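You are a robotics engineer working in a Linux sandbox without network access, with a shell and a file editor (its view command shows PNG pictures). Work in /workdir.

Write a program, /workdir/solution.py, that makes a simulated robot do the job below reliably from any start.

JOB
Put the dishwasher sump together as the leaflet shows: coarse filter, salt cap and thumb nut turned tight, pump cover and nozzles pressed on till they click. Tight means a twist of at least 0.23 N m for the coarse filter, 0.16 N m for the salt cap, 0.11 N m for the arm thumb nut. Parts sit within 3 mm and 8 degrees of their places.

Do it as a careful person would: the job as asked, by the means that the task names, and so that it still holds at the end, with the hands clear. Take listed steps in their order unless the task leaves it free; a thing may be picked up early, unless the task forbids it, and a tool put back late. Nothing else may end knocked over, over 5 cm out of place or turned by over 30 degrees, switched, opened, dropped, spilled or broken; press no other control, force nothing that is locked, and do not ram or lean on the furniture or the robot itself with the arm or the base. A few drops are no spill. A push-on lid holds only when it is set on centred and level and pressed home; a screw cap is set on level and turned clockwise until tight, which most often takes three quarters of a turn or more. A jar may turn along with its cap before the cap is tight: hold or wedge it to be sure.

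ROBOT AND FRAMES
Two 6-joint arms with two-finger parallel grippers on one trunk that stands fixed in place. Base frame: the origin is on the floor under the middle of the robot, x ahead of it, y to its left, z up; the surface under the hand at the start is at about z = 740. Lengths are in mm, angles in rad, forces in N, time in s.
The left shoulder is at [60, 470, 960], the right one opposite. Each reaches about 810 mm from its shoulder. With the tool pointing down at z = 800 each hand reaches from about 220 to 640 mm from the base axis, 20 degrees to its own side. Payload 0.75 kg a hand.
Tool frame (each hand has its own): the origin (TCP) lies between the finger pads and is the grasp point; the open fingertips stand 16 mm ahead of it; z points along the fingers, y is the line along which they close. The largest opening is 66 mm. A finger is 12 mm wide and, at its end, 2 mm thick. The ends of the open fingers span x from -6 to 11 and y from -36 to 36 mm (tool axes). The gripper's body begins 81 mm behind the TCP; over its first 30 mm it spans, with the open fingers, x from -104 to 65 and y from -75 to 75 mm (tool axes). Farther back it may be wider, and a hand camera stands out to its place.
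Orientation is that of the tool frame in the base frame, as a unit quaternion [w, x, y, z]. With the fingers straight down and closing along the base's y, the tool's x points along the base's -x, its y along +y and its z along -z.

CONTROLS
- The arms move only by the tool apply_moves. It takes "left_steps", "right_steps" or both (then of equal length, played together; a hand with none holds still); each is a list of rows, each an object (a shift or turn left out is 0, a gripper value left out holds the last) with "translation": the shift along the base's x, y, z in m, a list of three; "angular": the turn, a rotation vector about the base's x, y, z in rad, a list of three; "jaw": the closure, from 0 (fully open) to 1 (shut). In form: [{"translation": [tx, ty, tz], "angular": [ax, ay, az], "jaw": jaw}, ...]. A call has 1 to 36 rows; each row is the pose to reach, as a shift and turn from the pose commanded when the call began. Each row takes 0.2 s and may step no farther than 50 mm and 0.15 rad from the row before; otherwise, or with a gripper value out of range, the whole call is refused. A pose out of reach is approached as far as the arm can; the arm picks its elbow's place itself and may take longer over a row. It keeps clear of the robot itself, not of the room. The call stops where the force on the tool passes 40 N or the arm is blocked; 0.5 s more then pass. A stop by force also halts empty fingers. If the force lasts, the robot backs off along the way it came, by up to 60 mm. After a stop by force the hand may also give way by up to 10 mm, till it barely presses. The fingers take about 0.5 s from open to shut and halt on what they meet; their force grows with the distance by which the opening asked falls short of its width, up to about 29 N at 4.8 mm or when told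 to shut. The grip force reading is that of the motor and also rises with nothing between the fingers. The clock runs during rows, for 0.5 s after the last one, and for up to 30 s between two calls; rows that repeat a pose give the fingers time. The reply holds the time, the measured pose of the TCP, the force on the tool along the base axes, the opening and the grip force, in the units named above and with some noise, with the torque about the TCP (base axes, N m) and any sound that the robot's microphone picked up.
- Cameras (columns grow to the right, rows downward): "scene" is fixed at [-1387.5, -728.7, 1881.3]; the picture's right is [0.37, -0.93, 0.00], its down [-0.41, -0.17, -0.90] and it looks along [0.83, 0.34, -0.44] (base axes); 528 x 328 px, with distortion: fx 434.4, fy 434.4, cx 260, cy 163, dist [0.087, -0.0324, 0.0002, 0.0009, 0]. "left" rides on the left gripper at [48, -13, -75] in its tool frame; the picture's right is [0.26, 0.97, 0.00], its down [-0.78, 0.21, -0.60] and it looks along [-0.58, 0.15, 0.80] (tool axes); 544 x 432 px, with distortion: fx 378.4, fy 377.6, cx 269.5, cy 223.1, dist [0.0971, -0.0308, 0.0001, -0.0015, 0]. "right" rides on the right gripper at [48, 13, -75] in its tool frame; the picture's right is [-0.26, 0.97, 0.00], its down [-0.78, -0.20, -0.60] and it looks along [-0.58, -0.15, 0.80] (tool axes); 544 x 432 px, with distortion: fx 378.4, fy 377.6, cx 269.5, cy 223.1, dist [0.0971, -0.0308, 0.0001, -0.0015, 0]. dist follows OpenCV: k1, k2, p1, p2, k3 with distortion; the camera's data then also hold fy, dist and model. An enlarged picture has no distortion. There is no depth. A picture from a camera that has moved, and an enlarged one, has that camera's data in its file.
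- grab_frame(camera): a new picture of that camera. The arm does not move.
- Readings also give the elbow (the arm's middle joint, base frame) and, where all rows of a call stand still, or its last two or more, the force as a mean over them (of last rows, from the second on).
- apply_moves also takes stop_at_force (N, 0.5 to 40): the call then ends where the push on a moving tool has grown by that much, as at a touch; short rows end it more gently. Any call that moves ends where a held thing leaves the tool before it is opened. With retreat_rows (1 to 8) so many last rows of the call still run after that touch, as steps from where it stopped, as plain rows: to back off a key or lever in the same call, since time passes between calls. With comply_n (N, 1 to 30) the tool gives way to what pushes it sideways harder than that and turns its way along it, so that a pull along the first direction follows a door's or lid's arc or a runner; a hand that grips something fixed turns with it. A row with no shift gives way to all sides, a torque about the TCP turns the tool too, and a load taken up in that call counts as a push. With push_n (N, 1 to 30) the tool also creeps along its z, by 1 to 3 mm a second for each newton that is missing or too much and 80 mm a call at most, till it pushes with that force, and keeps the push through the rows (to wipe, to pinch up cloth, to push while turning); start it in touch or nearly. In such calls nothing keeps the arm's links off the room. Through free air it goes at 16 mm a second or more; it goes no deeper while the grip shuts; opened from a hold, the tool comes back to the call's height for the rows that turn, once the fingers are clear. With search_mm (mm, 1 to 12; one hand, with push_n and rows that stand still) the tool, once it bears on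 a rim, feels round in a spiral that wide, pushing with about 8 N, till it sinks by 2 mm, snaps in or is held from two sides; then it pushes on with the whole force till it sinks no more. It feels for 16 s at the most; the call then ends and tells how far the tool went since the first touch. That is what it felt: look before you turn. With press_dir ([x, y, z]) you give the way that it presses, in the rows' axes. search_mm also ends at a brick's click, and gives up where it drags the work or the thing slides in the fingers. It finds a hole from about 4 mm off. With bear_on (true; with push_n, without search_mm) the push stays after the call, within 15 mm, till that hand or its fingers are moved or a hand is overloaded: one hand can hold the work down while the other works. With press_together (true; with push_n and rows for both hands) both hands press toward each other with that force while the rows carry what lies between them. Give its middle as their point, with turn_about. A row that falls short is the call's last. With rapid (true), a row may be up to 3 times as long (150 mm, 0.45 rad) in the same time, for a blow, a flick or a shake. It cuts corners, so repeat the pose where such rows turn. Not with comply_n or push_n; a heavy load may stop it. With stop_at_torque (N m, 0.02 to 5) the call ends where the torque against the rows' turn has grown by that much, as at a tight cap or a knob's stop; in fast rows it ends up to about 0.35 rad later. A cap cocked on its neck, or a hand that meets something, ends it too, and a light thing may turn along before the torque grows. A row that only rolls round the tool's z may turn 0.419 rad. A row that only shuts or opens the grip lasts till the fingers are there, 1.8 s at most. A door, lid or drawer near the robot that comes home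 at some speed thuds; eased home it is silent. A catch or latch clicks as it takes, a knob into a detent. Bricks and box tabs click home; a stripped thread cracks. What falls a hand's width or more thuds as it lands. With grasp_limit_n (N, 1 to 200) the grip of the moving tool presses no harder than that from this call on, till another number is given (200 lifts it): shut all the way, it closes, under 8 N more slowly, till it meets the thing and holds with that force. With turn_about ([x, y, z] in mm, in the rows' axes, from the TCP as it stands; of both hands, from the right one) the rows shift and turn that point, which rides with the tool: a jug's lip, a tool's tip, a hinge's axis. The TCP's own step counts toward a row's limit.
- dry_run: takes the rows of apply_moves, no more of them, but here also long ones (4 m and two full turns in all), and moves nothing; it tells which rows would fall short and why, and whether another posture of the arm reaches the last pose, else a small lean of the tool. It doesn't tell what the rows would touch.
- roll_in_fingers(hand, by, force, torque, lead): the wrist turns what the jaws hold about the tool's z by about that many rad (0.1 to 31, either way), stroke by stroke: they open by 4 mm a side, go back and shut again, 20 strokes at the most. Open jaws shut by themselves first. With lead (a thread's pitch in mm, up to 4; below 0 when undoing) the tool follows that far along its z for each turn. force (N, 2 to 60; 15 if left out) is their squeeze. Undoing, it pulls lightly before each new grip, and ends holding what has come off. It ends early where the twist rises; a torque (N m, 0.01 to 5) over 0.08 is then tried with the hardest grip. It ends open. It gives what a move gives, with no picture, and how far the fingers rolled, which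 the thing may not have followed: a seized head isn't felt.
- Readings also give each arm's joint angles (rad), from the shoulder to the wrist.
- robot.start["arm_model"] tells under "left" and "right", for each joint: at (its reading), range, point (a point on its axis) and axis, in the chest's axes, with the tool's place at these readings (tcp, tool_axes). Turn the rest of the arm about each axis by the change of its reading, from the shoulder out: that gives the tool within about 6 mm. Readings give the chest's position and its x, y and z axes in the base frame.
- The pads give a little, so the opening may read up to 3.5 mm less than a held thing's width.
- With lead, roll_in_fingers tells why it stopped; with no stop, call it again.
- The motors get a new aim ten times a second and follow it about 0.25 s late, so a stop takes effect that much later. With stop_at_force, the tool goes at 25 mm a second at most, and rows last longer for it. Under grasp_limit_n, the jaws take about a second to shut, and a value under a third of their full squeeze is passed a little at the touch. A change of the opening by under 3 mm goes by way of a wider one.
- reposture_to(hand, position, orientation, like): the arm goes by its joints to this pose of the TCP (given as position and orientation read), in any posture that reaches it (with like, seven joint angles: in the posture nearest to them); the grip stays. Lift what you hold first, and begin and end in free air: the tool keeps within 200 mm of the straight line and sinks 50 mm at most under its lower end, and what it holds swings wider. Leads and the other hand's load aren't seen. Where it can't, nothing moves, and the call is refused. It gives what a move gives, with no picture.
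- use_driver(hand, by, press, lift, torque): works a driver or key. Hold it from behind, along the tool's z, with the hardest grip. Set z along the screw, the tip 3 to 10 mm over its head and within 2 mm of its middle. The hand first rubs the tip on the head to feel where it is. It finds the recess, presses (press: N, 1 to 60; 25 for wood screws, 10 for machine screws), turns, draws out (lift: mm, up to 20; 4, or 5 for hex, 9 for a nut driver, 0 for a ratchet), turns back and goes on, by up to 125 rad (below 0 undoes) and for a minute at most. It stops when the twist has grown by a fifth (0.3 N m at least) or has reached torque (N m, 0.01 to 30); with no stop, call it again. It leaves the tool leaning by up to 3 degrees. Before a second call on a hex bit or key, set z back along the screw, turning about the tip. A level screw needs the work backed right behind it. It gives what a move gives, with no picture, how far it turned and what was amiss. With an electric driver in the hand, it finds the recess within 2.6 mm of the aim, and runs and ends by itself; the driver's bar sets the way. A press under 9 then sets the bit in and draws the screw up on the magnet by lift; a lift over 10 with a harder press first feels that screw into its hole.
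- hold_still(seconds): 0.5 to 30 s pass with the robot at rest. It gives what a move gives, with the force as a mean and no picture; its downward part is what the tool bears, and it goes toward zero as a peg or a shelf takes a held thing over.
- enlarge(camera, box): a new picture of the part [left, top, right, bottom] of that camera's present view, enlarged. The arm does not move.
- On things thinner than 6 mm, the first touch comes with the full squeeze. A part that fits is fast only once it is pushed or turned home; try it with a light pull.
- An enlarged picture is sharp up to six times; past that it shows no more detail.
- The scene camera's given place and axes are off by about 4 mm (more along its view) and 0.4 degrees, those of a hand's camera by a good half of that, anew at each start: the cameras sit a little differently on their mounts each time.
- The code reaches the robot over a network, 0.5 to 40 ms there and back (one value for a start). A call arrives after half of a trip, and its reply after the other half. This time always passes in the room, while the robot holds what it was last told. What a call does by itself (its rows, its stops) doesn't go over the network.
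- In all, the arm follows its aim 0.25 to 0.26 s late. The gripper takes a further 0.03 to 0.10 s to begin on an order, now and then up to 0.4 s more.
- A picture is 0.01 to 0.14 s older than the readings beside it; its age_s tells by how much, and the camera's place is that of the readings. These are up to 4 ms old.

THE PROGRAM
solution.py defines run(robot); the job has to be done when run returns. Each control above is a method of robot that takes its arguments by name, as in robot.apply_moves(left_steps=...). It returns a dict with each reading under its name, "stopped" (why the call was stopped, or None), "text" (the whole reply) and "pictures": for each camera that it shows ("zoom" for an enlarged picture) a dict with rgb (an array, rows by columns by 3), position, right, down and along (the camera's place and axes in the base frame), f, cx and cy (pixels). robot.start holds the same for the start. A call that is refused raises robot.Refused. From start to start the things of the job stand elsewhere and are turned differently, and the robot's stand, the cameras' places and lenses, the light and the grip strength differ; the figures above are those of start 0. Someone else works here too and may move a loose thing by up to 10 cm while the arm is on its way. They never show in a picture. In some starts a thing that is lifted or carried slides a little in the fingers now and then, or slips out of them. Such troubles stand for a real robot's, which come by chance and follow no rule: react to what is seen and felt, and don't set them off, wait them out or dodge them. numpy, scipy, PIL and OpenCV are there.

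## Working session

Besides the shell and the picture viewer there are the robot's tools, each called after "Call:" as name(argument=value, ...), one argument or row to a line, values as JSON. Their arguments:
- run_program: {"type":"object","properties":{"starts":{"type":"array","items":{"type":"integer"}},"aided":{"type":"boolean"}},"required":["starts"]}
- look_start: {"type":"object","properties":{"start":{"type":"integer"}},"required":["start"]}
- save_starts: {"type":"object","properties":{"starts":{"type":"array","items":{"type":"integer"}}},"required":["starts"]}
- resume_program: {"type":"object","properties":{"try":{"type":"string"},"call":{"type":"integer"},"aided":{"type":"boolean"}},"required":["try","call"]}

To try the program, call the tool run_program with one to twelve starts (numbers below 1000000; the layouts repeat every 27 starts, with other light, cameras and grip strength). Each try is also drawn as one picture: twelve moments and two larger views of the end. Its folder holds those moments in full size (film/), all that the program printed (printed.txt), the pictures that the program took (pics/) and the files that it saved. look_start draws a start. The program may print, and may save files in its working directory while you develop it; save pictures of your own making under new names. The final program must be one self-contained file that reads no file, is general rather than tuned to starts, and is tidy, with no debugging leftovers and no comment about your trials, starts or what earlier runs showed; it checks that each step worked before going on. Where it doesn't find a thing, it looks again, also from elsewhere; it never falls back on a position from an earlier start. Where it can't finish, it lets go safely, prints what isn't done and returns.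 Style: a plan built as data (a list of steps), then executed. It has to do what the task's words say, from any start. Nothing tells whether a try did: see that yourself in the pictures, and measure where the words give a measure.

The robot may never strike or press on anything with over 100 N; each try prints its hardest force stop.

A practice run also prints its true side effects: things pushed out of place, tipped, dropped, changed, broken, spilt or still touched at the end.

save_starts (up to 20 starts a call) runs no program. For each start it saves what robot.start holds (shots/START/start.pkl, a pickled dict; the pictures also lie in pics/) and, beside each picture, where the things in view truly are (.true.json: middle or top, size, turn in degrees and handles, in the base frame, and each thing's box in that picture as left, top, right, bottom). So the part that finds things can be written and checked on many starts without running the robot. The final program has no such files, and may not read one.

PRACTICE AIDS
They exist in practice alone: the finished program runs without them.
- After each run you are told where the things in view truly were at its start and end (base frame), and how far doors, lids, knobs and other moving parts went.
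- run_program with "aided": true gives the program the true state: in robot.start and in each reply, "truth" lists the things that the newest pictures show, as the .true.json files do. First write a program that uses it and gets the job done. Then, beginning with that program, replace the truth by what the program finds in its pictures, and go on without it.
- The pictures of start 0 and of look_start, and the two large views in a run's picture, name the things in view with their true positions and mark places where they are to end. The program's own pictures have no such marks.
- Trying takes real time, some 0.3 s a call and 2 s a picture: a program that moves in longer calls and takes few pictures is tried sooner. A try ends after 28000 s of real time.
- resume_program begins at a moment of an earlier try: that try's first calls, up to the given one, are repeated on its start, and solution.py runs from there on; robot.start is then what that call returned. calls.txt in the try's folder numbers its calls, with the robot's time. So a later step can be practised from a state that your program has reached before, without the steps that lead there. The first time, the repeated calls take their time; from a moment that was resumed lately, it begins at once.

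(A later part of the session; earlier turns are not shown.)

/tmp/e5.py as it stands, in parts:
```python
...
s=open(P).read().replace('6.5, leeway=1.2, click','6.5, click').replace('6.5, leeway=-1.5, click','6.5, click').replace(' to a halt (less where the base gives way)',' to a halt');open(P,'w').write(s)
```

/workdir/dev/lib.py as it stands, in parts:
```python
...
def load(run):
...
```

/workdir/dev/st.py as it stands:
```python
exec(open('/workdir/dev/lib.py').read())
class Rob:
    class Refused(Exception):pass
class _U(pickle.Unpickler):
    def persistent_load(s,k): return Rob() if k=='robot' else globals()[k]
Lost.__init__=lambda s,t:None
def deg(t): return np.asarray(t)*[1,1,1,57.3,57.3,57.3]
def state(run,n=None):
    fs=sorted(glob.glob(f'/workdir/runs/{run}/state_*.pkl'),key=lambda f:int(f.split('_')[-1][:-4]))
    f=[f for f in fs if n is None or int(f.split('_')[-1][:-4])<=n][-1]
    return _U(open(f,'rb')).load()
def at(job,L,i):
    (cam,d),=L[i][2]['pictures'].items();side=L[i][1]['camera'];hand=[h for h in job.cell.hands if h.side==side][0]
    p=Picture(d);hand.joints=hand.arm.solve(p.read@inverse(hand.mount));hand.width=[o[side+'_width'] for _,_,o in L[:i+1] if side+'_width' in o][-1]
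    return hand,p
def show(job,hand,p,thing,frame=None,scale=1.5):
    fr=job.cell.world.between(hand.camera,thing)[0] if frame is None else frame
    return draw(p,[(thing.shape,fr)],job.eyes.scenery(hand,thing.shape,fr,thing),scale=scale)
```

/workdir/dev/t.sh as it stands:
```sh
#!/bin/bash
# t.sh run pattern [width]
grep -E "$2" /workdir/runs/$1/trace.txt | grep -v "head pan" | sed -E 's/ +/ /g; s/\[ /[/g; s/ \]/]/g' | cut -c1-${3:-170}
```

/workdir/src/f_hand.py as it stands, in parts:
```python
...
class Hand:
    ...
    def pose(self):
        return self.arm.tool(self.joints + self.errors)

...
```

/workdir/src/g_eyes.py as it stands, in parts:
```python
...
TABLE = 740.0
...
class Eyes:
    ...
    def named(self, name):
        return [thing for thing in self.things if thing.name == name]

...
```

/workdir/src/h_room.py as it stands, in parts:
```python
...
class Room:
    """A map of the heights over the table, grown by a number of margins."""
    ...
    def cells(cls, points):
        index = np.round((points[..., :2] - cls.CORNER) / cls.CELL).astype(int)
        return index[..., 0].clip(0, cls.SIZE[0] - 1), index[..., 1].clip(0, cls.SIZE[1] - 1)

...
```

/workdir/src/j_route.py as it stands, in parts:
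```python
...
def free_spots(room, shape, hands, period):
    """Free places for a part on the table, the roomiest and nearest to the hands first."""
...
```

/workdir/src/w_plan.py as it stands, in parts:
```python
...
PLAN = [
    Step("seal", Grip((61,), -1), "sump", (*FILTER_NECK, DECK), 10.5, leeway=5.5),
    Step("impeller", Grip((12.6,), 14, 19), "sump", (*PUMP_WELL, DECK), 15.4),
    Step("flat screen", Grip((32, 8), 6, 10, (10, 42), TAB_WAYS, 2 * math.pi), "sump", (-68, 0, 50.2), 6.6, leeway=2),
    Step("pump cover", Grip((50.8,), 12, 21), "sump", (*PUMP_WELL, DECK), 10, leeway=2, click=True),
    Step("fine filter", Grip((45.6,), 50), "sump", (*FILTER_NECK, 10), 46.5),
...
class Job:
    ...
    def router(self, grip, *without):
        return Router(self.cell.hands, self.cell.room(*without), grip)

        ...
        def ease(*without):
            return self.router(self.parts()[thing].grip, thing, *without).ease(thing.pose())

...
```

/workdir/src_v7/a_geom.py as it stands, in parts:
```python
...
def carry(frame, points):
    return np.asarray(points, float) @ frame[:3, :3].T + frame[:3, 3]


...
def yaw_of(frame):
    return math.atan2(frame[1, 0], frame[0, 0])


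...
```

```bash
cd /workdir && ls runs/039_start320/film runs/039_start320/pics | head -30; python3 - <<'E'
import pickle
L=pickle.load(open('/workdir/runs/039_start320/log.pkl','rb'))
for i in range(166,176):
    n,kw,o=L[i]
    print(i,n,o.get('left_position'),o.get('left_width'),[ (t['centre'],t['foot_top_z'],t['yaw'],t['tilt']) for t in o.get('truth',[]) if 'screen' in t['name']])
print(L[168][2]['text'][:900])
for i,(n,kw,o) in enumerate(L):
    if i>170 and i<215:
        t=[ (t['centre'],t['foot_top_z'],t['yaw'],t['tilt']) for t in o.get('truth',[]) if 'screen' in t['name']]
        if t: print(i,n,t)
E
```

```text
runs/039_start320/film:
00_0s.png
01_28s.png
02_57s.png
03_83s.png
04_146s.png
05_190s.png
06_257s.png
07_320s.png
08_398s.png
09_498s.png
10_619s.png
11_731s.png

runs/039_start320/pics:
000_left.json
000_left.png
000_right.json
000_right.png
000_scene.json
000_scene.png
006_left.json
006_left.png
008_left.json
008_left.png
011_left.json
011_left.png
015_left.json
015_left.png
017_left.json
166 apply_moves [614.0, 258.4, 787.5] 33.5 [([573.0, 259.0, 773.0], [763.0, 784.0], -77.0, 0)]
167 grab_frame None None [([573.0, 259.0, 773.0], [763.0, 784.0], -77.0, 0)]
168 apply_moves [583.2, 92.9, 840.2] 0.0 [([553.0, 122.0, 808.0], [797.0, 819.0], -96.0, 1)]
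169 reposture_to [582.3, 93.8, 840.1] 0.0 [([553.0, 122.0, 808.0], [797.0, 819.0], -96.0, 1)]
170 apply_moves [582.7, 93.7, 840.5] 0.0 [([553.0, 122.0, 808.0], [797.0, 819.0], -96.0, 1)]
171 apply_moves [582.4, 94.0, 841.4] 43.1 [([553.0, 122.0, 808.0], [797.0, 819.0], -96.0, 1)]
172 apply_moves [582.6, 93.8, 868.8] 43.1 [([553.0, 122.0, 808.0], [797.0, 819.0], -96.0, 1)]
173 apply_moves [373.0, 129.5, 1060.3] 43.1 [([553.0, 122.0, 808.0], [797.0, 819.0], -96.0, 1)]
174 grab_frame None None [([553.0, 122.0, 808.0], [797.0, 819.0], -96.0, 1)]
175 apply_moves [576.7, 355.6, 1030.8] 43.1 [([553.0, 122.0, 808.0], [797.0, 819.0], -96.0, 1)]
time: 342.3
left_position: [583.2, 92.9, 840.2]
left_orientation: [0.211, 0.154, 0.965, -0.03]
left_wrist_force: [-1.6, 0.0, -0.7]
left_mean force: [-13.74, 11.25, 0.2]
left_ft_torque: [-0.02, -0.01, -0.02]
left_width: 0.0
left_finger_force: 17.5
left_joint angles: [0.672, 0.925, 0.0, 0.885, -0.19, 0.937, 0.435]
left_elbow: [276.0, 299.0, 1093.0]
right_position: [326.4, -425.7, 1087.9]
right_orientation: [0.008, -0.028, 1.0, -0.007]
right_wrist_force: [-0.1, 0.5, 0.3]
right_mean force: [0.31, -0.33, -0.26]
right_ft_torque: [0.0, 0.02, 0.02]
right_width: 66.0
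right_finger_force: 0.1
right_joint angles: [0.176, -0.3, 0.0, 1.792, -0.016, 1.635, 0.119]
right_elbow: [29.1, -475.8, 1263.9]
left joints allow a turn about the tool's z of: [3.491, -2.618]
chest position: [-0.1, 0.1, 960.0]
chest axes: [[1.0, 0.0, 0.0], [0.0, 1.0, 0.0], [0.0, 0.0, 1.0]]
stopped in row 12 (left hand): the held thin
171 apply_moves [([553.0, 122.0, 808.0], [797.0, 819.0], -96.0, 1)]
172 apply_moves [([553.0, 122.0, 808.0], [797.0, 819.0], -96.0, 1)]
173 apply_moves [([553.0, 122.0, 808.0], [797.0, 819.0], -96.0, 1)]
174 grab_frame [([553.0, 122.0, 808.0], [797.0, 819.0], -96.0, 1)]
175 apply_moves [([553.0, 122.0, 808.0], [797.0, 819.0], -96.0, 1)]
176 grab_frame [([553.0, 122.0, 808.0], [797.0, 819.0], -96.0, 1)]
177 apply_moves [([553.0, 122.0, 808.0], [797.0, 819.0], -96.0, 1)]
178 apply_moves [([553.0, 122.0, 808.0], [797.0, 819.0], -96.0, 1)]
179 grab_frame [([553.0, 122.0, 808.0], [797.0, 819.0], -96.0, 1)]
180 apply_moves [([553.0, 122.0, 808.0], [797.0, 819.0], -96.0, 1)]
181 grab_frame [([553.0, 122.0, 808.0], [797.0, 819.0], -96.0, 1)]
182 apply_moves [([553.0, 122.0, 808.0], [797.0, 819.0], -96.0, 1)]
183 apply_moves [([553.0, 122.0, 808.0], [797.0, 819.0], -96.0, 1)]
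184 grab_frame [([553.0, 122.0, 808.0], [797.0, 819.0], -96.0, 1)]
185 apply_moves [([553.0, 122.0, 808.0], [797.0, 819.0], -96.0, 1)]
186 grab_frame [([553.0, 122.0, 808.0], [797.0, 819.0], -96.0, 1)]
187 apply_moves [([553.0, 122.0, 808.0], [797.0, 819.0], -96.0, 1)]
188 grab_frame [([553.0, 122.0, 808.0], [797.0, 819.0], -96.0, 1)]
189 apply_moves [([553.0, 122.0, 808.0], [797.0, 819.0], -96.0, 1)]
190 apply_moves [([553.0, 122.0, 808.0], [797.0, 819.0], -96.0, 1)]
191 enlarge [([553.0, 122.0, 808.0], [797.0, 819.0], -96.0, 1)]
192 apply_moves [([553.0, 122.0, 808.0], [797.0, 819.0], -96.0, 1)]
193 enlarge [([553.0, 122.0, 808.0], [797.0, 819.0], -96.0, 1)]
194 apply_moves [([553.0, 122.0, 808.0], [797.0, 819.0], -96.0, 1)]
195 enlarge [([553.0, 122.0, 808.0], [797.0, 819.0], -96.0, 1)]
196 apply_moves [([553.0, 122.0, 808.0], [797.0, 819.0], -96.0, 1)]
197 grab_frame [([553.0, 122.0, 808.0], [797.0, 819.0], -96.0, 1)]
198 apply_moves [([553.0, 122.0, 808.0], [797.0, 819.0], -96.0, 1)]
199 grab_frame [([553.0, 122.0, 808.0], [797.0, 819.0], -96.0, 1)]
200 apply_moves [([553.0, 122.0, 808.0], [797.0, 819.0], -96.0, 1)]
201 grab_frame [([553.0, 122.0, 808.0], [797.0, 819.0], -96.0, 1)]
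202 apply_moves [([553.0, 122.0, 808.0], [797.0, 819.0], -96.0, 1)]
203 apply_moves [([553.0, 122.0, 808.0], [797.0, 819.0], -96.0, 1)]
204 grab_frame [([553.0, 122.0, 808.0], [797.0, 819.0], -96.0, 1)]
205 apply_moves [([553.0, 122.0, 808.0], [797.0, 819.0], -96.0, 1)]
206 grab_frame [([553.0, 122.0, 808.0], [797.0, 819.0], -96.0, 1)]
207 apply_moves [([553.0, 122.0, 808.0], [797.0, 819.0], -96.0, 1)]
208 grab_frame [([553.0, 122.0, 808.0], [797.0, 819.0], -96.0, 1)]
209 apply_moves [([553.0, 122.0, 808.0], [797.0, 819.0], -96.0, 1)]
210 grab_frame [([553.0, 122.0, 808.0], [797.0, 819.0], -96.0, 1)]
211 apply_moves [([553.0, 122.0, 808.0], [797.0, 819.0], -96.0, 1)]
212 grab_frame [([553.0, 122.0, 808.0], [797.0, 819.0], -96.0, 1)]
213 apply_moves [([553.0, 122.0, 808.0], [797.0, 819.0], -96.0, 1)]
214 grab_frame [([553.0, 122.0, 808.0], [797.0, 819.0], -96.0, 1)]
```

View /workdir/runs/039_start320/film.png

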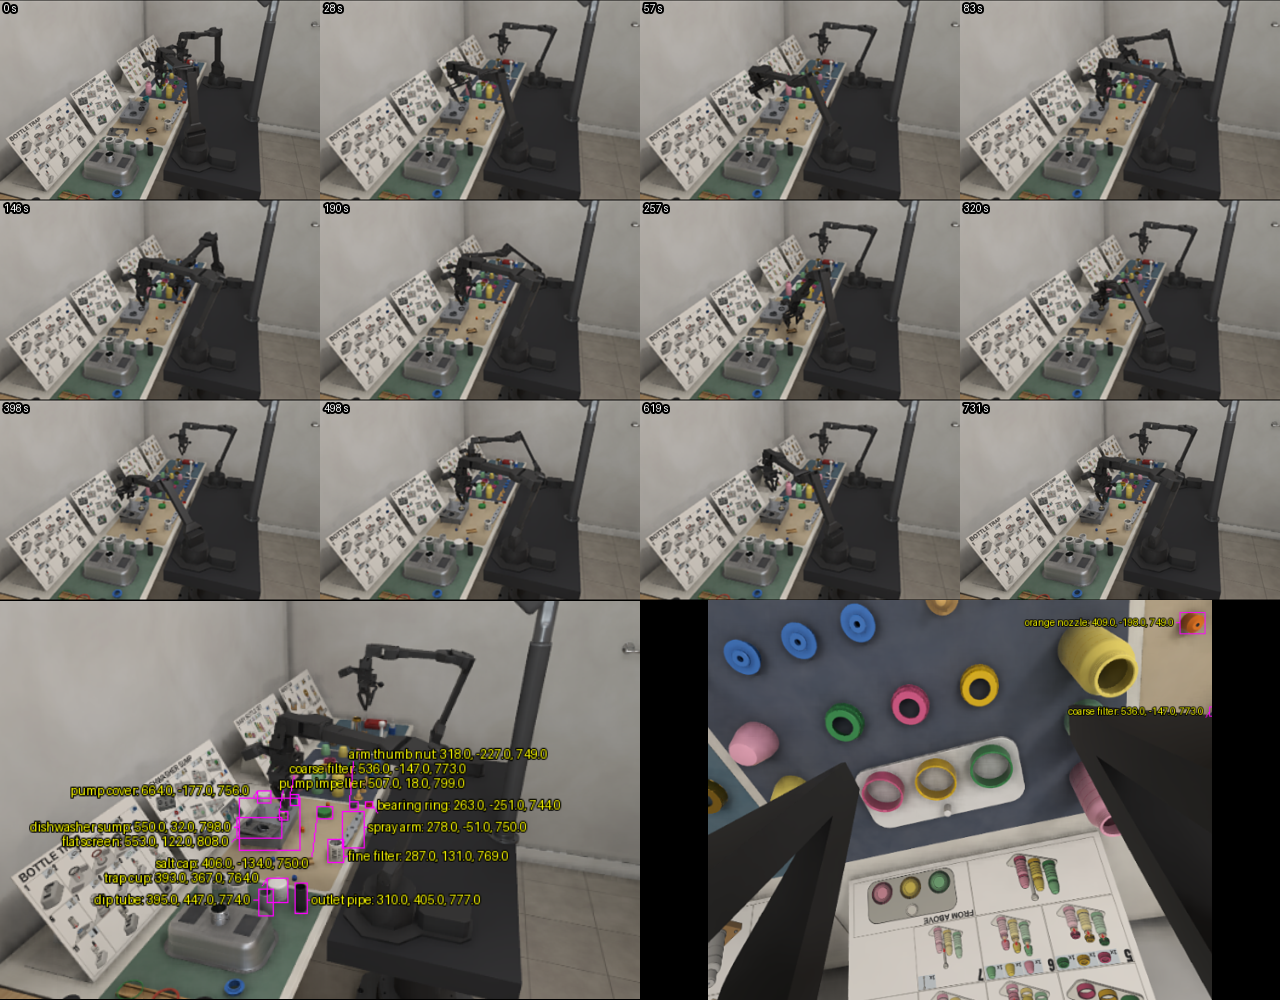

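```bash
cd /workdir && ls runs | sed 's/_.*//' | uniq -c | tail -15 | tr '\n' ' '; echo; grep -l "held thing left" runs/*/trace.txt | tr '\n' ' '; echo; for f in $(grep -l "held thing left" runs/*/trace.txt); do echo $f; grep -B7 -A3 "held thing left" $f | grep -E "route|held|STOPPED|TROUBLE|shut" | sed -E 's/ +/ /g' | cut -c1-150; done | tail -70
```

```text
      4 025       6 026       1 027       1 028       1 029       5 030       4 031       6 032       1 033      12 034      12 035       2 036       1 037       1 038      12 039 
runs/032_start14/trace.txt runs/034_start119/trace.txt runs/039_start320/trace.txt 
runs/032_start14/trace.txt
[528] shut hand right thing coarse filter width 50.80 expected 51.20 miss [-0.48 0.21 0.42]
[530] held thing coarse filter change [-0.56 0.14 -1.02 0.02 0.1 1.45]
[531] STOPPED stopped in row 12 (right hand): the held thing left the tool; the commanded pose is now the measured one
[532] TROUBLE what the right arm was stopped: stopped in row 12 (right hand): the held thing left the tool; the commanded pose is now the measured one
[535] route coarse filter right merit -4.29 tilt,way,yaw [ 15. -60. 160.] None
runs/034_start119/trace.txt
[185] shut hand left thing flat screen width 33.50 expected 32.80 miss [ 0.51 -0.09 1.35]
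[186] STOPPED stopped in row 6 (left hand): the held thing left the tool; the commanded pose is now the measured one
[187] TROUBLE what the flat screen is not where it was
runs/039_start320/trace.txt
[165] shut hand left thing flat screen width 33.50 expected 32.80 miss [-0.1 0. 0.08]
[167] held thing flat screen change [ 0.66 -0.22 -0.61 0.36 0.21 0.39]
[168] STOPPED stopped in row 12 (left hand): the held thing left the tool; the commanded pose is now the measured one
[169] TROUBLE what the flat screen is not where it was
```

```bash
cd /workdir && for r in 037 038 039; do for d in runs/${r}_*; do echo "$d $(grep -E 'TROUBLE' $d/trace.txt | sed -E 's/TROUBLE what the //; s/ is not where it was/?/' | cut -c1-50 | uniq -f1 | head -7 | tr '\n' ';')"; done; done | cut -c6-300
```

```text
037_start226 
038_start226 
039_start299 
039_start304 
039_start312 [179] flat screen?;
039_start313 [306] right hand doesn't reach;
039_start316 [131] impeller?;
039_start317 [100] TROUBLE what no hand can bring the flat scre;[134] coarse filter?;[199] TROUBLE what no hand can bring the flat scre;
039_start318 
039_start319 
039_start320 [169] flat screen?;[267] flat screen is not to be found;[362] TROUBLE what no hand can bring the flat scre;
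039_start321 
039_start322 [106] flat screen?;[231] left hand doesn't reach;
039_start323 [1059] orange nozzle?;
```

```bash
cd /workdir && cat dev/lib.py | head -40; ls runs/039_start317 | tr '\n' ' '; cat > dev/a1.py <<'E'
exec(open('/workdir/dev/st.py').read())
def trace(tag,**k): print(tag,{a:(b if not hasattr(b,'name') else b.name) for a,b in k.items() if a!='leg'})
job,k=state('039_start317',100)
for t in job.eyes.things: print(t.name,t.pose()[:3,3].round(),round(math.degrees(yaw_of(t.pose()))))
print(job.finder.field)
def plot(job,extra=(),name='m.png'):
    room=job.cell.room();h=room.grown[0]
    im=np.where(h<TABLE,255,np.clip(200-(h-TABLE)*1.5,0,200)).astype(np.uint8);im=cv2.cvtColor(im,cv2.COLOR_GRAY2BGR)
    for sh,fr,c in extra: im[Room.cells(carry(fr,sh.relief))]=c
    cv2.imwrite(name,cv2.resize(im[::-1,::-1][40:380,100:540],None,fx=2,fy=2,interpolation=0))
plot(job)
sc,=job.eyes.named('flat screen')
r=job.router(PLAN[2].grip,sc)
print('ease',r.ease(sc.pose()))
print([(s[:2,3].round().tolist(),round(math.degrees(yaw_of(s)))) for s in free_spots(r.room,sc.shape,job.cell.hands,2*math.pi)])
E
python3 dev/a1.py
```

```text
import sys,pickle,json,glob,os,time
for f in sorted(glob.glob('/workdir/src/[a-w]_*.py')):
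    exec(compile(open(f).read(),f,'exec'))
np.set_printoptions(suppress=True,linewidth=200,precision=2)
def draw(pic,things,others=(),scale=2,img=None,crop=None):
    im=cv2.resize(pic.raw[:,:,::-1],None,fx=scale,fy=scale,interpolation=cv2.INTER_CUBIC) if img is None else img
    for k,(sh,fr) in enumerate(things):
        o=Outline(pic,sh,fr,list(others)+[t for j,t in enumerate(things) if j!=k],spacing=6/scale)
        if not len(o.points):continue
        for u,kn in zip((o.pixels()+.5)*scale-.5,o.known):
            cv2.circle(im,tuple(np.round(u*8).astype(int)),5,[(0,0,255),(255,0,255),(0,200,0),(255,128,0)][k%4] if kn else (0,200,255),-1,cv2.LINE_AA,3)
    return im
def tile(ims,cols,out='/workdir/m.png',sc=1):
    ims=[cv2.resize(i,None,fx=sc,fy=sc,interpolation=cv2.INTER_AREA) if sc!=1 else i for i in ims]
    H=max(i.shape[0] for i in ims);W=max(i.shape[1] for i in ims)
    M=np.zeros((H*-(-len(ims)//cols),W*cols,3),np.uint8)
    for k,i in enumerate(ims):M[k//cols*H:k//cols*H+i.shape[0],k%cols*W:k%cols*W+i.shape[1]]=i
    cv2.imwrite(out,M)
def bundle(make,par,free,pics,frames,others=None,reaches=(10,8,6,4,3,3),spread=(30,30,30,.2,.2,.2),psig=3.0,verbose=True):
    """joint fit of shape parameters and one pose per picture"""
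    par=dict(par);frames=list(frames);n=len(free)
    for reach in reaches:
        sh=make(**par);shs=[make(**{**par,k:par[k]+1e-3}) for k in free];data=[]
        for j,(p,F) in enumerate(zip(pics,frames)):
            o=Outline(p,sh,F,others[j] if others else ());eye=inverse(F)[:3,3];base=o.pixels();J=[]
            full=len(sh.edges(eye,o.step)[0])
            for s2 in shs:
                P=s2.edges(eye,o.step)[0]
                if len(P)!=full: J.append(np.zeros(len(base)));continue
                d=((p.project(carry(F,P[o.index]))-base)*o.normals).sum(1)/1e-3
                d[np.abs(d)>200]=0;J.append(d)
            data.append((np.array(J).T.reshape(len(base),n),o.slopes(),*o.crossings(reach)))
        x=np.zeros(n+6*len(pics))
        for slack in np.geomspace(reach*.7,max(.8,reach/5),6):
            H=np.diag(np.r_[np.full(n,1/psig**2),np.tile(1/np.square(spread),len(pics))]);g=np.zeros(len(x));res=[]
            for j,(A,B,st,of) in enumerate(data):
                idx=np.r_[np.arange(n),n+6*j+np.arange(6)];J=np.c_[A,B]
                f,m=match(st,of,J@x[idx],slack)
                H[np.ix_(idx,idx)]+=J.T@(J*m[:,None]);g[idx]+=J.T@(m*f)
                res.append(np.mean((np.abs(f-J@x[idx])<1.2)&(m>.12)))
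calls.txt film film.png log.pkl pics printed.txt shots.bin solution.py state_100.pkl state_131.pkl state_199.pkl trace.txt sump [640. -68. 740.] -93
spray arm [414. -57. 740.] 90
flat screen [661. 148. 740.] 110
seal [472. 163. 749.] 0
seal rest [472. 163. 740.] -89
coarse filter [ 672. -326.  740.] 87
salt cap [ 424. -299.  740.] 0
fine filter [390. 201. 740.] 0
pump cover [ 546. -289.  740.] 0
bearing ring [ 679. -226.  740.] 0
blue nozzle [461. -38. 740.] 0
blue nozzle [ 506. -134.  740.] 0
orange nozzle [489. 103. 740.] 0
orange nozzle [ 519. -206.  740.] 0
thumb nut [349. -60. 740.] 0
impeller [ 741. -360.  740.] 0
(array([ 334.21, -392.36]), array([772.86, 238.84]))
ease -2.747137989094673
[([625.0, 150.0], 90), ([625.0, 150.0], -90), ([580.0, 150.0], 0), ([580.0, 150.0], 180), ([505.0, -120.0], 0), ([610.0, 150.0], 60), ([610.0, 150.0], 120), ([610.0, 150.0], -120), ([610.0, 150.0], -60), ([595.0, 150.0], -150), ([640.0, 150.0], 0), ([640.0, 150.0], 180), ([580.0, 150.0], 150), ([580.0, 150.0], -30), ([580.0, 120.0], 90), ([580.0, 120.0], -90), ([595.0, 150.0], 30), ([640.0, 150.0], -150), ([625.0, 150.0], -30), ([640.0, 150.0], 150), ([640.0, 105.0], 90), ([640.0, 150.0], 30), ([580.0, 165.0], -90), ([580.0, 180.0], 90)]
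```

View /workdir/m.png

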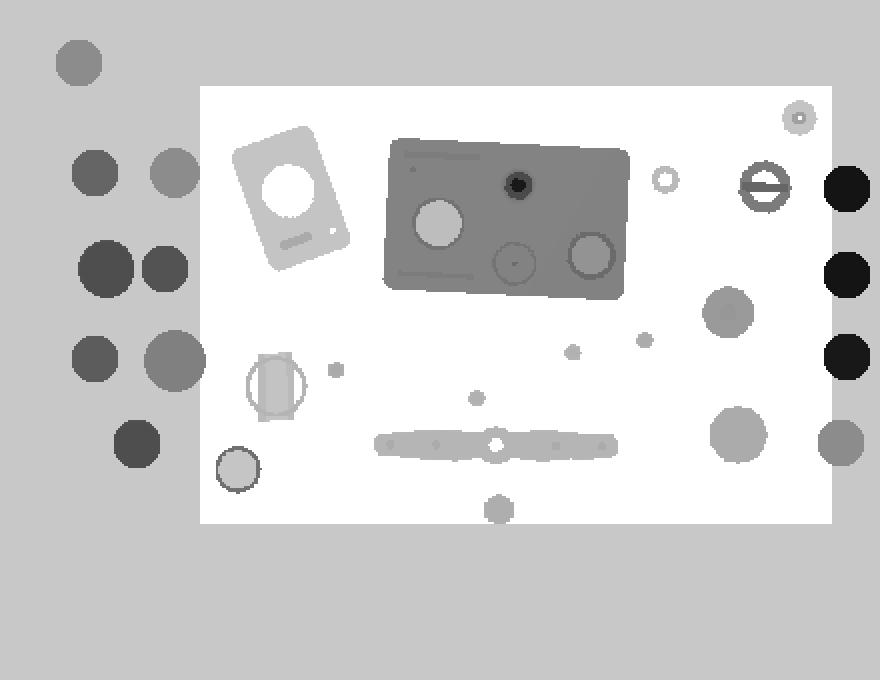

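```bash
cd /workdir && dev/t.sh 039_start313 "^\[(29[5-9]|30[0-9]|31[0-4])\]" 170 | grep -vE "lower|sight" | head -20; echo; dev/t.sh 039_start322 "^\[(22[0-9]|23[0-6])\]" 170 | grep -vE "lower|sight" | head -16; python3 - <<'E'
import pickle
for run,i,nm in (('032_start14',531,'coarse'),('034_start119',186,'screen')):
    L=pickle.load(open(f'/workdir/runs/{run}/log.pkl','rb'))
    for j in (i-1,i,i+3,i+6):
        n,kw,o=L[j]
        print(j,n,o.get('left_position'),o.get('right_position'),[ (t['centre'],t['foot_top_z'],t['yaw'],t['tilt']) for t in o.get('truth',[]) if nm in t['name'] or t['name']=='dishwasher sump'])
E
for d in runs/039_*; do echo "$d plugs: $(grep -E '\] plug' $d/trace.txt | wc -l) entered: $(grep -E '\] entered' $d/trace.txt | wc -l) strokes: $(grep -E '\] stroke' $d/trace.txt | wc -l) $(tail -1 $d/printed.txt | cut -c1-40)"; done
```

```text
[295] travel right 854.64 miss [-1.26 -0.64 -3.89]
[298] travel right 839.29 miss [-0.19 -0.57 0.69]
[304] enter over -1.69 behind 0.00 force [10.8 6. 0.3] miss [1.05 0.37]
[304] sink over 5.81 behind 0.00 force [10.8 6. 0.3] aside [0. 0.]
[305] sink over 10.83 behind 10.83 force [14.9 9.9 7.1] aside [3.97 2.44]
[305] entered thing pump cover entered True entry 10 clicked False off [3.17 1.69 9.82 0.85 -1.3 0.03]
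[306] TROUBLE what the right hand doesn't reach
[308] travel right 891.72 miss [0.4 2.22 1.7]
[311] enter over 4.91 behind 0.00 force [-1.9 -1. 1.1] miss [0.95 0.31]
[312] enter over 3.75 behind 1.34 force [1.7 0.9 2.7] miss [-0.32 0.14]
[313] enter over 0.84 behind 0.93 force [0.4 0.3 3.4] miss [1.04 0.26]
[314] enter over 0.65 behind 3.23 force [-0.8 -0.8 4.5] miss [-0.64 -0.42]

[221] travel left 782.93 miss [0.33 0.48 -1.15]
[225] shut hand left thing flat screen width 7.00 expected 8.00 miss [-0.4 0.55 -0.19]
[227] held thing flat screen change [0.02 -0.09 -0.67 0.77 -1.21 0.99]
[229] travel left 891.57 miss [0.2 -0.19 -0.14]
[231] TROUBLE what the left hand doesn't reach
[233] travel left 821.03 miss [-0.72 -0.23 -1.9]
[235] enter over 3.34 behind 0.00 force [3.5 -1.6 4.8] miss [0.85 -0.74]
[236] enter over 3.28 behind 2.44 force [-0.7 -0.2 5.] miss [-0.68 -0.3]
530 enlarge None None [([533.0, -96.0, 798.0], [740.0, 857.0], -56.0, 0), ([584.0, -264.0, 797.0], [765.0, 830.0], -92.0, 0)]
531 apply_moves [324.1, 416.2, 1085.2] [532.2, -108.4, 913.4] [([533.0, -96.0, 798.0], [740.0, 857.0], -56.0, 0), ([614.0, -253.0, 764.0], [723.0, 805.0], -138.0, 81)]
534 apply_moves [324.1, 416.2, 1085.2] [530.9, -109.9, 911.8] [([533.0, -96.0, 798.0], [740.0, 857.0], -56.0, 0), ([614.0, -253.0, 764.0], [723.0, 805.0], -138.0, 81)]
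537 enlarge None None [([533.0, -96.0, 798.0], [740.0, 857.0], -56.0, 0), ([614.0, -253.0, 764.0], [723.0, 805.0], -138.0, 81)]
185 apply_moves [598.8, 283.8, 762.6] [335.6, -422.6, 1081.1] [([532.0, 76.0, 798.0], [740.0, 857.0], -95.0, 0), ([558.0, 303.0, 750.0], [740.0, 760.0], -95.0, 0)]
186 apply_moves [599.6, 284.3, 787.7] [335.5, -422.7, 1081.2] [([532.0, 76.0, 798.0], [740.0, 857.0], -95.0, 0), ([560.0, 300.0, 750.0], [740.0, 760.0], -94.0, 0)]
189 apply_moves [599.6, 285.4, 789.2] [335.5, -422.7, 1081.0] [([532.0, 76.0, 798.0], [740.0, 857.0], -95.0, 0), ([560.0, 300.0, 750.0], [740.0, 760.0], -94.0, 0)]
192 grab_frame None None [([532.0, 76.0, 798.0], [740.0, 857.0], -95.0, 0), ([560.0, 300.0, 750.0], [740.0, 760.0], -94.0, 0)]
runs/039_start299 plugs: 5 entered: 11 strokes: 30 calls 1070 min 55 cpu 255 MB 261 trouble
runs/039_start304 plugs: 5 entered: 10 strokes: 31 calls 1100 min 51 cpu 211 MB 273 trouble
runs/039_start312 plugs: 4 entered: 11 strokes: 25 calls 1046 min 49 cpu 239 MB 262 trouble
runs/039_start313 plugs: 6 entered: 12 strokes: 49 calls 1393 min 64 cpu 321 MB 258 trouble
runs/039_start316 plugs: 4 entered: 10 strokes: 19 calls 1076 min 54 cpu 231 MB 263 trouble
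runs/039_start317 plugs: 0 entered: 2 strokes: 0 calls 201 min 27 cpu 422 MB 262 troubles
runs/039_start318 plugs: 5 entered: 11 strokes: 29 calls 1039 min 50 cpu 207 MB 271 trouble
runs/039_start319 plugs: 4 entered: 10 strokes: 26 calls 1036 min 53 cpu 247 MB 271 trouble
runs/039_start320 plugs: 0 entered: 2 strokes: 0 calls 364 min 25 cpu 224 MB 261 troubles
runs/039_start321 plugs: 4 entered: 10 strokes: 34 calls 1079 min 50 cpu 206 MB 259 trouble
runs/039_start322 plugs: 4 entered: 10 strokes: 28 calls 1132 min 57 cpu 365 MB 259 trouble
runs/039_start323 plugs: 4 entered: 12 strokes: 32 calls 1107 min 52 cpu 210 MB 261 trouble
```

```bash
cd /workdir && cat src/a_geom.py src/b_view.py src/e_world.py
```

```text
import itertools
import math
from contextlib import contextmanager
from dataclasses import dataclass, replace
from functools import cache, cached_property, lru_cache
from operator import attrgetter

import cv2
import numpy as np
from scipy.ndimage import maximum_filter
from scipy.spatial import ConvexHull
from scipy.spatial.transform import Rotation

# ---------------------------------------------------------------- poses (4 x 4, mm)

UP = np.array([0.0, 0.0, 1.0])


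def turn(vector):
    return cv2.Rodrigues(np.asarray(vector, float))[0]


def turn_of(matrix):
    return Rotation.from_matrix(matrix[:3, :3]).as_rotvec()


def pose(position=(0, 0, 0), axes=None, yaw=0.0):
    result = np.eye(4)
    result[:3, :3] = turn(UP * yaw) if axes is None else axes
    result[:3, 3] = position
    return result


def inverse(frame):
    return pose(-frame[:3, :3].T @ frame[:3, 3], frame[:3, :3].T)


def carry(frame, points):
    return np.asarray(points, float) @ frame[:3, :3].T + frame[:3, 3]


def nudge(twist):
    """The pose of a shift (first three values) and a turn (last three)."""
    return pose(twist[:3], turn(twist[3:]))


def twist_of(frame):
    return np.r_[frame[:3, 3], turn_of(frame)]


def shifted(frame, shift):
    return pose(frame[:3, 3] + shift, frame[:3, :3])


def yaw_of(frame):
    return math.atan2(frame[1, 0], frame[0, 0])


def wrap(angle, period=2 * math.pi):
    return (angle + period / 2) % period - period / 2


def unit(vectors):
    return vectors / np.maximum(np.linalg.norm(vectors, axis=-1, keepdims=True), 1e-9)


def heading(angle):
    return np.array([math.cos(angle), math.sin(angle), 0.0])


# ---------------------------------------------------------------- shapes

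class Shape:
    """A solid made of turned profiles and convex blocks. It can be ray-cast and lists its edges."""

    def __init__(self):
        self.bands, self.band_colours = np.zeros((0, 6)), np.zeros((0, 3))
        self.circles, self.lines, self.blocks = [], [], []

    def lathe(self, profile, colour, at=(0, 0)):
        """Add a profile of (radius, height[, shade of the band up to here]) turned about the upright axis."""
        for before, here in zip(profile, profile[1:]):
            level = abs(here[0] - before[0]) / math.hypot(here[0] - before[0], here[1] - before[1])
            shade = here[2] if len(here) > 2 else 0.78 + 0.22 * level
            self.bands = np.vstack([self.bands, [*at, *before[:2], *here[:2]]])
            self.band_colours = np.vstack([self.band_colours, np.array(colour) * shade])
        self.circles += [(*at, *point[:2]) for point in profile if point[0] > 0]
        return self

    def block(self, corners, colour, holes=(), shading=0.22):
        """Add the convex hull of these corners, less upright round holes (x, y, radius)."""
        hull = ConvexHull(corners)
        for face, neighbours in enumerate(hull.neighbors):
            for k, other in enumerate(neighbours):
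                if other > face and hull.equations[face, :3] @ hull.equations[other, :3] < 0.9999:
                    self.lines.append(hull.points[np.sort(np.delete(hull.simplices[face], k))])
        planes = np.unique(hull.equations.round(6), axis=0)
        self.blocks.append((planes, np.outer(1 - shading + shading * planes[:, 2], colour), holes))
        return self

    def prism(self, outline, low, high, colour, holes=()):
        return self.block([(x, y, z) for z in (low, high) for x, y in outline], colour, holes)

    def cast(self, origin, rays):
        """Where each ray first meets the solid (in ray lengths; inf if never), and the colour there."""
        depth, colour = np.full(len(rays), np.inf), np.zeros((len(rays), 3))
        with np.errstate(all="ignore"):
            if len(self.bands):
                hits = self._band_hits(origin, rays)
                depth, colour = hits.min(0), self.band_colours[hits.argmin(0)]
            for planes, colours, holes in self.blocks:
                slope = planes[:, :3] @ rays.T
                cross = -(planes[:, :3] @ origin + planes[:, 3])[:, None] / slope
                entry = np.where(slope < 0, cross, -np.inf)
                hit = entry.max(0)
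                good = (hit > 0) & (hit < np.where(slope > 0, cross, np.inf).min(0)) & (hit < depth)
                for x, y, radius in holes:
                    good &= np.hypot(origin[0] + hit * rays[:, 0] - x, origin[1] + hit * rays[:, 1] - y) > radius
                depth[good], colour[good] = hit[good], colours[entry.argmax(0)[good]]
        return depth, colour

    def _band_hits(self, origin, rays):
        x, y, r0, z0, r1, z1 = self.bands.T[:, :, None]
        dx, dy, dz = rays.T
        ox, oy, flat = origin[0] - x, origin[1] - y, (z0 == z1)[:, 0]
        hits = np.full((len(x), len(rays)), np.inf)
        t = (z0[flat] - origin[2]) / dz
        radius = np.hypot(ox[flat] + t * dx, oy[flat] + t * dy)
        hits[flat] = np.where(((radius - r0[flat]) * (radius - r1[flat]) <= 0) & (t > 0), t, np.inf)
        ox, oy, r0, z0, r1, z1 = (value[~flat] for value in (ox, oy, r0, z0, r1, z1))
        flare = (r1 - r0) / (z1 - z0)
        base = r0 + flare * (origin[2] - z0)
        a = dx * dx + dy * dy - (flare * dz) ** 2
        b = ox * dx + oy * dy - base * flare * dz
        root = np.sqrt(b * b - a * (ox * ox + oy * oy - base * base))
        for t in ((root - b) / a, (-root - b) / a):
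            z = origin[2] + t * dz
            hits[~flat] = np.minimum(hits[~flat], np.where(((z - z0) * (z - z1) <= 0) & (t > 0), t, np.inf))
        return hits

    def edges(self, eye, spacing):
        """Points and tangents along all creases and along the outlines seen from the eye."""
        lines, points, tangents = list(self.lines), [], []
        for x, y, r0, z0, r1, z1 in self.bands[self.bands[:, 3] != self.bands[:, 5]]:
            away = math.hypot(eye[0] - x, eye[1] - y)
            touch = r0 + (r1 - r0) / (z1 - z0) * (eye[2] - z0)
            if abs(touch) < away:
                for side in (-1, 1):
                    out = heading(math.atan2(eye[1] - y, eye[0] - x) + side * math.acos(touch / away))
                    lines.append(np.array([(x, y, z0) + r0 * out, (x, y, z1) + r1 * out]))
        for start, end in lines:
            count = int(math.dist(start, end) / spacing + 0.613)
            points.append(start + np.outer((np.arange(count) + 0.5) / max(count, 1), end - start))
            tangents.append(np.tile(unit(end - start), (count, 1)))
        for x, y, radius, z in self.circles:
            angle = np.linspace(0, 2 * math.pi, int(2 * math.pi * radius / spacing) + 4, endpoint=False)
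            out = np.c_[np.cos(angle), np.sin(angle), 0 * angle]
            points.append((x, y, z) + radius * out)
            tangents.append(np.cross(UP, out))
        return np.vstack(points), np.vstack(tangents)

    @cached_property
    def skeleton(self):
        """Points along the creases."""
        return self.edges(np.array([0, 0, 1e4]), 5.0)[0]

    @cached_property
    def crests(self):
        """The level edges that stand out as seen from above: points, and the ways to their high side."""
        eye = np.array([0, 0, 2e4])
        points, tangents = self.edges(eye, 1.5)
        level = abs(tangents[:, 2]) < 0.1
        points = np.tile(points[level], (2, 1))
        ways = np.vstack([side * np.cross(UP, tangents[level]) for side in (-1, 1)])
        over = eye[2] - self.cast(eye, unit(points + 0.3 * ways - eye))[0] - points[:, 2]
        keep = (abs(over) < 1.2) & (np.roll(over, len(over) // 2) < -2)
        return points[keep], ways[keep]

    @cached_property
    def middle(self):
        return (self.skeleton.min(0) + self.skeleton.max(0)) / 2

    @cached_property
    def radius(self):
        return np.linalg.norm(self.skeleton - self.middle, axis=1).max()

    @cached_property
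    def relief(self):
        """Close points all over the top."""
        low, high = self.skeleton.min(0), self.skeleton.max(0)
        eye = np.array([0, 0, 2e4])
        rays = (np.mgrid[low[0]:high[0]:1.4, low[1]:high[1]:1.4, :1].reshape(3, -1).T - eye) / eye[2]
        depth = self.cast(eye, rays)[0]
        return eye + rays[np.isfinite(depth)] * depth[np.isfinite(depth), None]


def rounded(length, width, radius=0.0, at=(0, 0)):
    """The outline of a rectangle with round corners."""
    return [(at[0] + sx * (length / 2 - radius + radius * math.cos(angle)),
             at[1] + sy * (width / 2 - radius + radius * math.sin(angle)))
            for sx in (-1, 1) for sy in (-1, 1) for angle in np.linspace(0, math.pi / 2, 5 if radius else 1)]


# ---------------------------------------------------------------- pictures and edge fitting

class Picture:
    """One picture with its lens. Points are in the camera's frame: x right, y down, z along."""

    def __init__(self, data):
        self.raw = np.asarray(data["rgb"], np.uint8)
        self.size = np.array(self.raw.shape[1::-1])
        self.focal = np.array([data["f"], data.get("fy", data["f"])], float)
        self.centre = np.array([data["cx"], data["cy"]], float) - 0.5
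        self.lens = np.array(data.get("dist", np.zeros(5)), float)
        axes = np.array([data["right"], data["down"], data["along"]], float).T
        self.read = pose(data["position"], Rotation.from_matrix(axes).as_matrix())

    @lru_cache(maxsize=3)
    def smooth(self, blur):
        return cv2.GaussianBlur(self.raw.astype(np.float32), (0, 0), blur)

    def project(self, points):
        depth = np.maximum(points[..., 2], 1.0)
        x, y = np.clip(points[..., 0] / depth, -1.3, 1.3), np.clip(points[..., 1] / depth, -1.3, 1.3)
        k1, k2, p1, p2, k3 = self.lens
        r2 = x * x + y * y
        gain = 1 + r2 * (k1 + r2 * (k2 + r2 * k3))
        bent = (x * gain + 2 * p1 * x * y + p2 * (r2 + 2 * x * x), y * gain + p1 * (r2 + 2 * y * y) + 2 * p2 * x * y)
        return np.stack(bent, -1) * self.focal + self.centre

    def rays(self, pixels):
        flat = ((np.asarray(pixels, float) - self.centre) / self.focal).reshape(-1, 1, 2)
        flat = cv2.undistortPoints(flat, np.eye(3), self.lens)[:, 0]
        return np.c_[flat, np.ones(len(flat))]

    def holds(self, pixels, margin=3):
        return ((pixels > margin) & (pixels < self.size - 1 - margin)).all(-1)

    def sample(self, pixels, blur=0.7):
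        grid = np.asarray(pixels, np.float32).reshape(len(pixels), -1, 2)
        values = cv2.remap(self.smooth(blur), grid, None, cv2.INTER_LINEAR, borderMode=cv2.BORDER_REPLICATE)
        return values.reshape(*np.shape(pixels)[:-1], 3)


def cast_all(things, rays):
    """Depth, colour and index of what each ray meets first among (shape, pose in the camera) pairs."""
    depth, colour, index = np.full(len(rays), np.inf), np.zeros((len(rays), 3)), np.full(len(rays), -1)
    for k, (shape, frame) in enumerate(things):
        hit, paint = shape.cast(inverse(frame)[:3, 3], rays @ frame[:3, :3])
        nearer = hit < depth
        depth[nearer], colour[nearer], index[nearer] = hit[nearer], paint[nearer], k
    return depth, colour, index


@dataclass
class Fit:
    frame: np.ndarray       # the shape's pose in the camera
    weight: np.ndarray      # what the edges tell about its six twists (inverse covariance)
    pull: np.ndarray        # which way they would still move it (weight times twist)
    share: float            # the share of the expected edges that were found
    count: int              # how many were expected


class Outline:
    """The edges of a shape that a picture should show, each with the change of colour across it."""

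    def __init__(self, picture, shape, frame, others=(), spacing=4.0, clear=2.0):
        self.picture, self.frame = picture, frame
        self.step = spacing * np.linalg.norm(frame[:3, 3]) / picture.focal[0]
        points, tangents = shape.edges(inverse(frame)[:3, 3], self.step)
        seen = carry(frame, points)
        self.index = np.flatnonzero(picture.holds(picture.project(seen)) & (seen[:, 2] > 20))
        points, tangents, seen = points[self.index], tangents[self.index], seen[self.index]
        along = unit(picture.project(carry(frame, points + 0.1 * tangents)) - picture.project(seen))
        self.points, self.normals = points, along[:, ::-1] * (-1, 1)
        self.change, self.known = np.zeros((len(points), 3)), np.zeros(len(points), bool)
        if not len(points):
            return
        rays = seen / seen[:, 2:]
        aside = np.c_[self.normals / picture.focal, np.zeros(len(rays))]
        things = [(shape, frame), *others]
        depth, colour, index = (value.reshape(3, len(rays), *value.shape[1:]) for value in
                                cast_all(things, np.vstack([rays, rays - 0.4 * aside, rays + 0.4 * aside])))
        self.change, self.known = colour[2] - colour[1], (index[1:] >= 0).all(0)
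        keep = (depth[0] > seen[:, 2] - 0.6) & (index[1:] == 0).any(0)
        keep &= ~self.known | (np.linalg.norm(self.change, axis=1) > 18)
        if others:
            wide = cast_all(others, np.vstack([rays - clear * aside, rays + clear * aside]))[0].reshape(2, -1)
            keep &= wide.min(0) > seen[:, 2] - 0.6
        self.select(keep)

    def select(self, keep):
        for name in ("points", "normals", "change", "known", "index"):
            setattr(self, name, getattr(self, name)[keep])
        return self

    def pixels(self, frame=None):
        return self.picture.project(carry(self.frame if frame is None else frame, self.points))

    def slopes(self):
        """How far each edge moves across itself (pixels) for each of the shape's six twists."""
        base, steps = self.pixels(), np.diag([0.01] * 3 + [1e-4] * 3)
        return np.stack([((self.pixels(self.frame @ nudge(step)) - base) * self.normals).sum(1) / step.sum()
                         for step in steps], 1)

    def strength(self, gradient):
        """How well these colour gradients (edges x places x 3) suit each edge."""
        signed = (gradient * unit(self.change)[:, None]).sum(2)
        return np.where(self.known[:, None], signed, np.linalg.norm(gradient, axis=2))

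    def crossings(self, reach):
        """The strength of the edges found across each expected one, and how far off they lie."""
        offsets = np.arange(-reach - 2, reach + 3.0)
        along = self.normals[:, ::-1] * (-1, 1)
        grid = self.pixels()[:, None] + self.normals[:, None] * offsets[:, None]
        profile = sum(self.picture.sample(grid + k * along[:, None]) for k in (-1.5, 0, 1.5)) / 3
        strength = self.strength((profile[:, 2:] - profile[:, :-2]) / 2)
        before, here, after = strength[:, :-2], strength[:, 1:-1], strength[:, 2:]
        peak = (here > before) & (here >= after) & (here > 2.0)
        fine = 0.5 * (before - after) / np.minimum(before - 2 * here + after, -1e-6)
        return np.where(peak, here, 0.0), offsets[2:-2] + np.where(peak, fine, 0.0)

    def best_shift(self, reach):
        """The shift of the whole outline in the picture (pixels) that suits best."""
        steps = np.arange(-reach, reach + 1, max(1.5, reach / 18))
        shifts = np.stack(np.meshgrid(steps, steps), -1).reshape(-1, 2)
        grid = self.pixels()[:, None] + shifts
        across = 1.2 * self.normals[:, None]
        strength = self.strength(self.picture.sample(grid + across, 1.2) - self.picture.sample(grid - across, 1.2))
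        return shifts[np.tanh(strength / 16).sum(0).argmax()]

    def adjust(self, reach, prior, stiffness):
        """Move the shape to the edges found within reach (pixels), held toward a prior pose by that stiffness."""
        slopes, (strength, offsets) = self.slopes(), self.crossings(reach)
        drift, twist, rows = twist_of(inverse(prior) @ self.frame), np.zeros(6), np.arange(len(slopes))
        for slack in np.geomspace(reach * 0.7, max(0.8, reach / 5), 6):
            merits = np.tanh(strength / 10) * np.exp(-0.5 * ((offsets - (slopes @ twist)[:, None]) / slack) ** 2)
            found, merit = offsets[rows, merits.argmax(1)], merits.max(1)
            weight, pull = slopes.T @ (slopes * merit[:, None]), slopes.T @ (merit * found)
            twist = np.linalg.solve(weight + stiffness, pull - stiffness @ drift)
        share = np.mean((np.abs(found - slopes @ twist) < 1.2 + self.picture.focal[0] / 2000) & (merit > 0.12))
        return Fit(self.frame @ nudge(twist), weight, pull - weight @ twist, float(share), len(found))


def fit_from(picture, shape, frame, prior, stiffness, blur, others):
    """Fit a shape's edges, beginning at a pose that may be off by the blur (pixels)."""
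    fit = Fit(prior, np.zeros((6, 6)), np.zeros(6), 0.0, 0)
    for stage, reach in enumerate((14, 8, 5, 3)[int(blur < 9) + int(blur < 2):]):
        outline = Outline(picture, shape, frame, others)
        if stage == 0 and blur > 3.5 and len(outline.points) >= 8:
            slopes, across = outline.slopes(), outline.normals @ outline.best_shift(min(3 * blur, 90))
            frame = frame @ nudge(np.linalg.solve(slopes.T @ slopes + stiffness, slopes.T @ across))
            outline = Outline(picture, shape, frame, others)
        if len(outline.points) < 8:
            break
        fit = outline.adjust(reach, prior, stiffness)
        frame = fit.frame
    return fit


def fit_shape(picture, shape, prior, doubt, others=()):
    """Fit a shape's edges to a picture, given its expected pose and the covariance of its six twists."""
    best, outline = Fit(prior, np.zeros((6, 6)), np.zeros(6), 0.0, 0), Outline(picture, shape, prior, others)
    if len(outline.points) < 8:
        return best
    root = np.linalg.cholesky(doubt)
    moves = outline.slopes() @ root
    blur = np.quantile(np.linalg.norm(moves, axis=1), 0.8)
    bends = moves - outline.normals @ np.linalg.lstsq(outline.normals, moves, rcond=None)[0]
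    _, sizes, modes = np.linalg.svd(bends / math.sqrt(len(bends)), full_matrices=False)
    starts = [(prior, min(blur, 3))] + [(prior, blur)] * int(blur > 3)
    starts += [(prior @ nudge(way * root @ mode), blur) for mode in modes[sizes > 1.5] for way in (-1.5, 1.5)]
    for frame, reach in starts:
        fit = fit_from(picture, shape, frame, prior, np.linalg.inv(doubt), reach, others)
        if fit.count and (not best.count or fit.share > best.share + 0.05 + 4 / fit.count):
            best = fit
        if best.share > 0.8:
            break
    return best

# ---------------------------------------------------------------- what is known, and how well (a Kalman filter)

def adjoint(frame):
    """Turns a twist given in a frame into the same twist in that frame's parent."""
    axes = frame[:3, :3]
    return np.block([[axes, np.cross(np.eye(3), frame[:3, 3]) @ axes], [np.zeros((3, 3)), axes]])


def covariance(spread, about):
    """The covariance of twists that spread so far along and round the axes of a frame."""
    return adjoint(about) @ np.diag(np.square(spread)) @ adjoint(about).T


class World:
    """The joint errors of both arms and the poses of all things, with their common covariance."""

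    def __init__(self):
        self.members, self.doubt = [], np.zeros((0, 0))

    def admit(self, member, spread):
        """Take in a member with six unknowns, and tell where they stand among all."""
        self.members.append(member)
        self.doubt = np.pad(self.doubt, (0, 6))
        slots = slice(len(self.doubt) - 6, len(self.doubt))
        self.loosen(slots, spread)
        return slots

    def loosen(self, slots, spread, about=np.eye(4)):
        self.doubt[slots, slots] += covariance(spread, about)

    def between(self, base, thing):
        """A thing's pose in another, and how its twist depends on the unknowns."""
        (here, here_slopes), (there, there_slopes) = base.locate(), thing.locate()
        frame = inverse(here) @ there
        return frame, there_slopes - adjoint(inverse(frame)) @ here_slopes

    def learn(self, base, thing, frame, weight, pull=np.zeros(6)):
        """Take in a measure of a thing's pose in another; the weight is its inverse covariance."""
        change = np.zeros(len(self.doubt))
        for _ in range(3):
            expected, slopes = self.between(base, thing)
            gain = self.doubt @ slopes.T @ np.linalg.inv(np.eye(6) + weight @ slopes @ self.doubt @ slopes.T)
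            step = gain @ (weight @ (twist_of(inverse(expected) @ frame) + slopes @ change) + pull) - change
            for member in self.members:
                member.correct(step[member.slots])
            change += step
        self.doubt -= gain @ weight @ slopes @ self.doubt
        self.doubt = (self.doubt + self.doubt.T) / 2


class Thing:
    """Something with a pose in its parent: the room (None), a hand or another thing."""

    def __init__(self, world, name, parent, frame, spread):
        self.world, self.name, self.parent, self.frame = world, name, parent, frame
        self.slots = world.admit(self, spread)

    @property
    def shape(self):
        return SHAPES[self.name]

    def locate(self):
        if self.parent is None:
            frame, slopes = self.frame, np.zeros((6, len(self.world.doubt)))
        else:
            frame, slopes = self.parent.locate()
            frame, slopes = frame @ self.frame, adjoint(inverse(self.frame)) @ slopes
        slopes[:, self.slots] += np.eye(6)
        return frame, slopes

    def pose(self):
        return self.frame if self.parent is None else self.parent.pose() @ self.frame

    def correct(self, twist):
        self.frame = self.frame @ nudge(twist)

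    def loosen(self, spread, about=np.eye(4)):
        self.world.loosen(self.slots, spread, about)

    def hand_to(self, parent):
        """From now on it rides with another parent."""
        frame, slopes = self.world.between(parent, self)
        mapping = np.eye(len(self.world.doubt))
        mapping[self.slots] = slopes
        self.parent, self.frame, self.world.doubt = parent, frame, mapping @ self.world.doubt @ mapping.T

    def put(self, parent, frame, spread, about=np.eye(4)):
        """Forget where it was: it is about here."""
        self.parent, self.frame = parent, frame
        self.world.doubt[self.slots], self.world.doubt[:, self.slots] = 0, 0
        self.loosen(spread, about)
```

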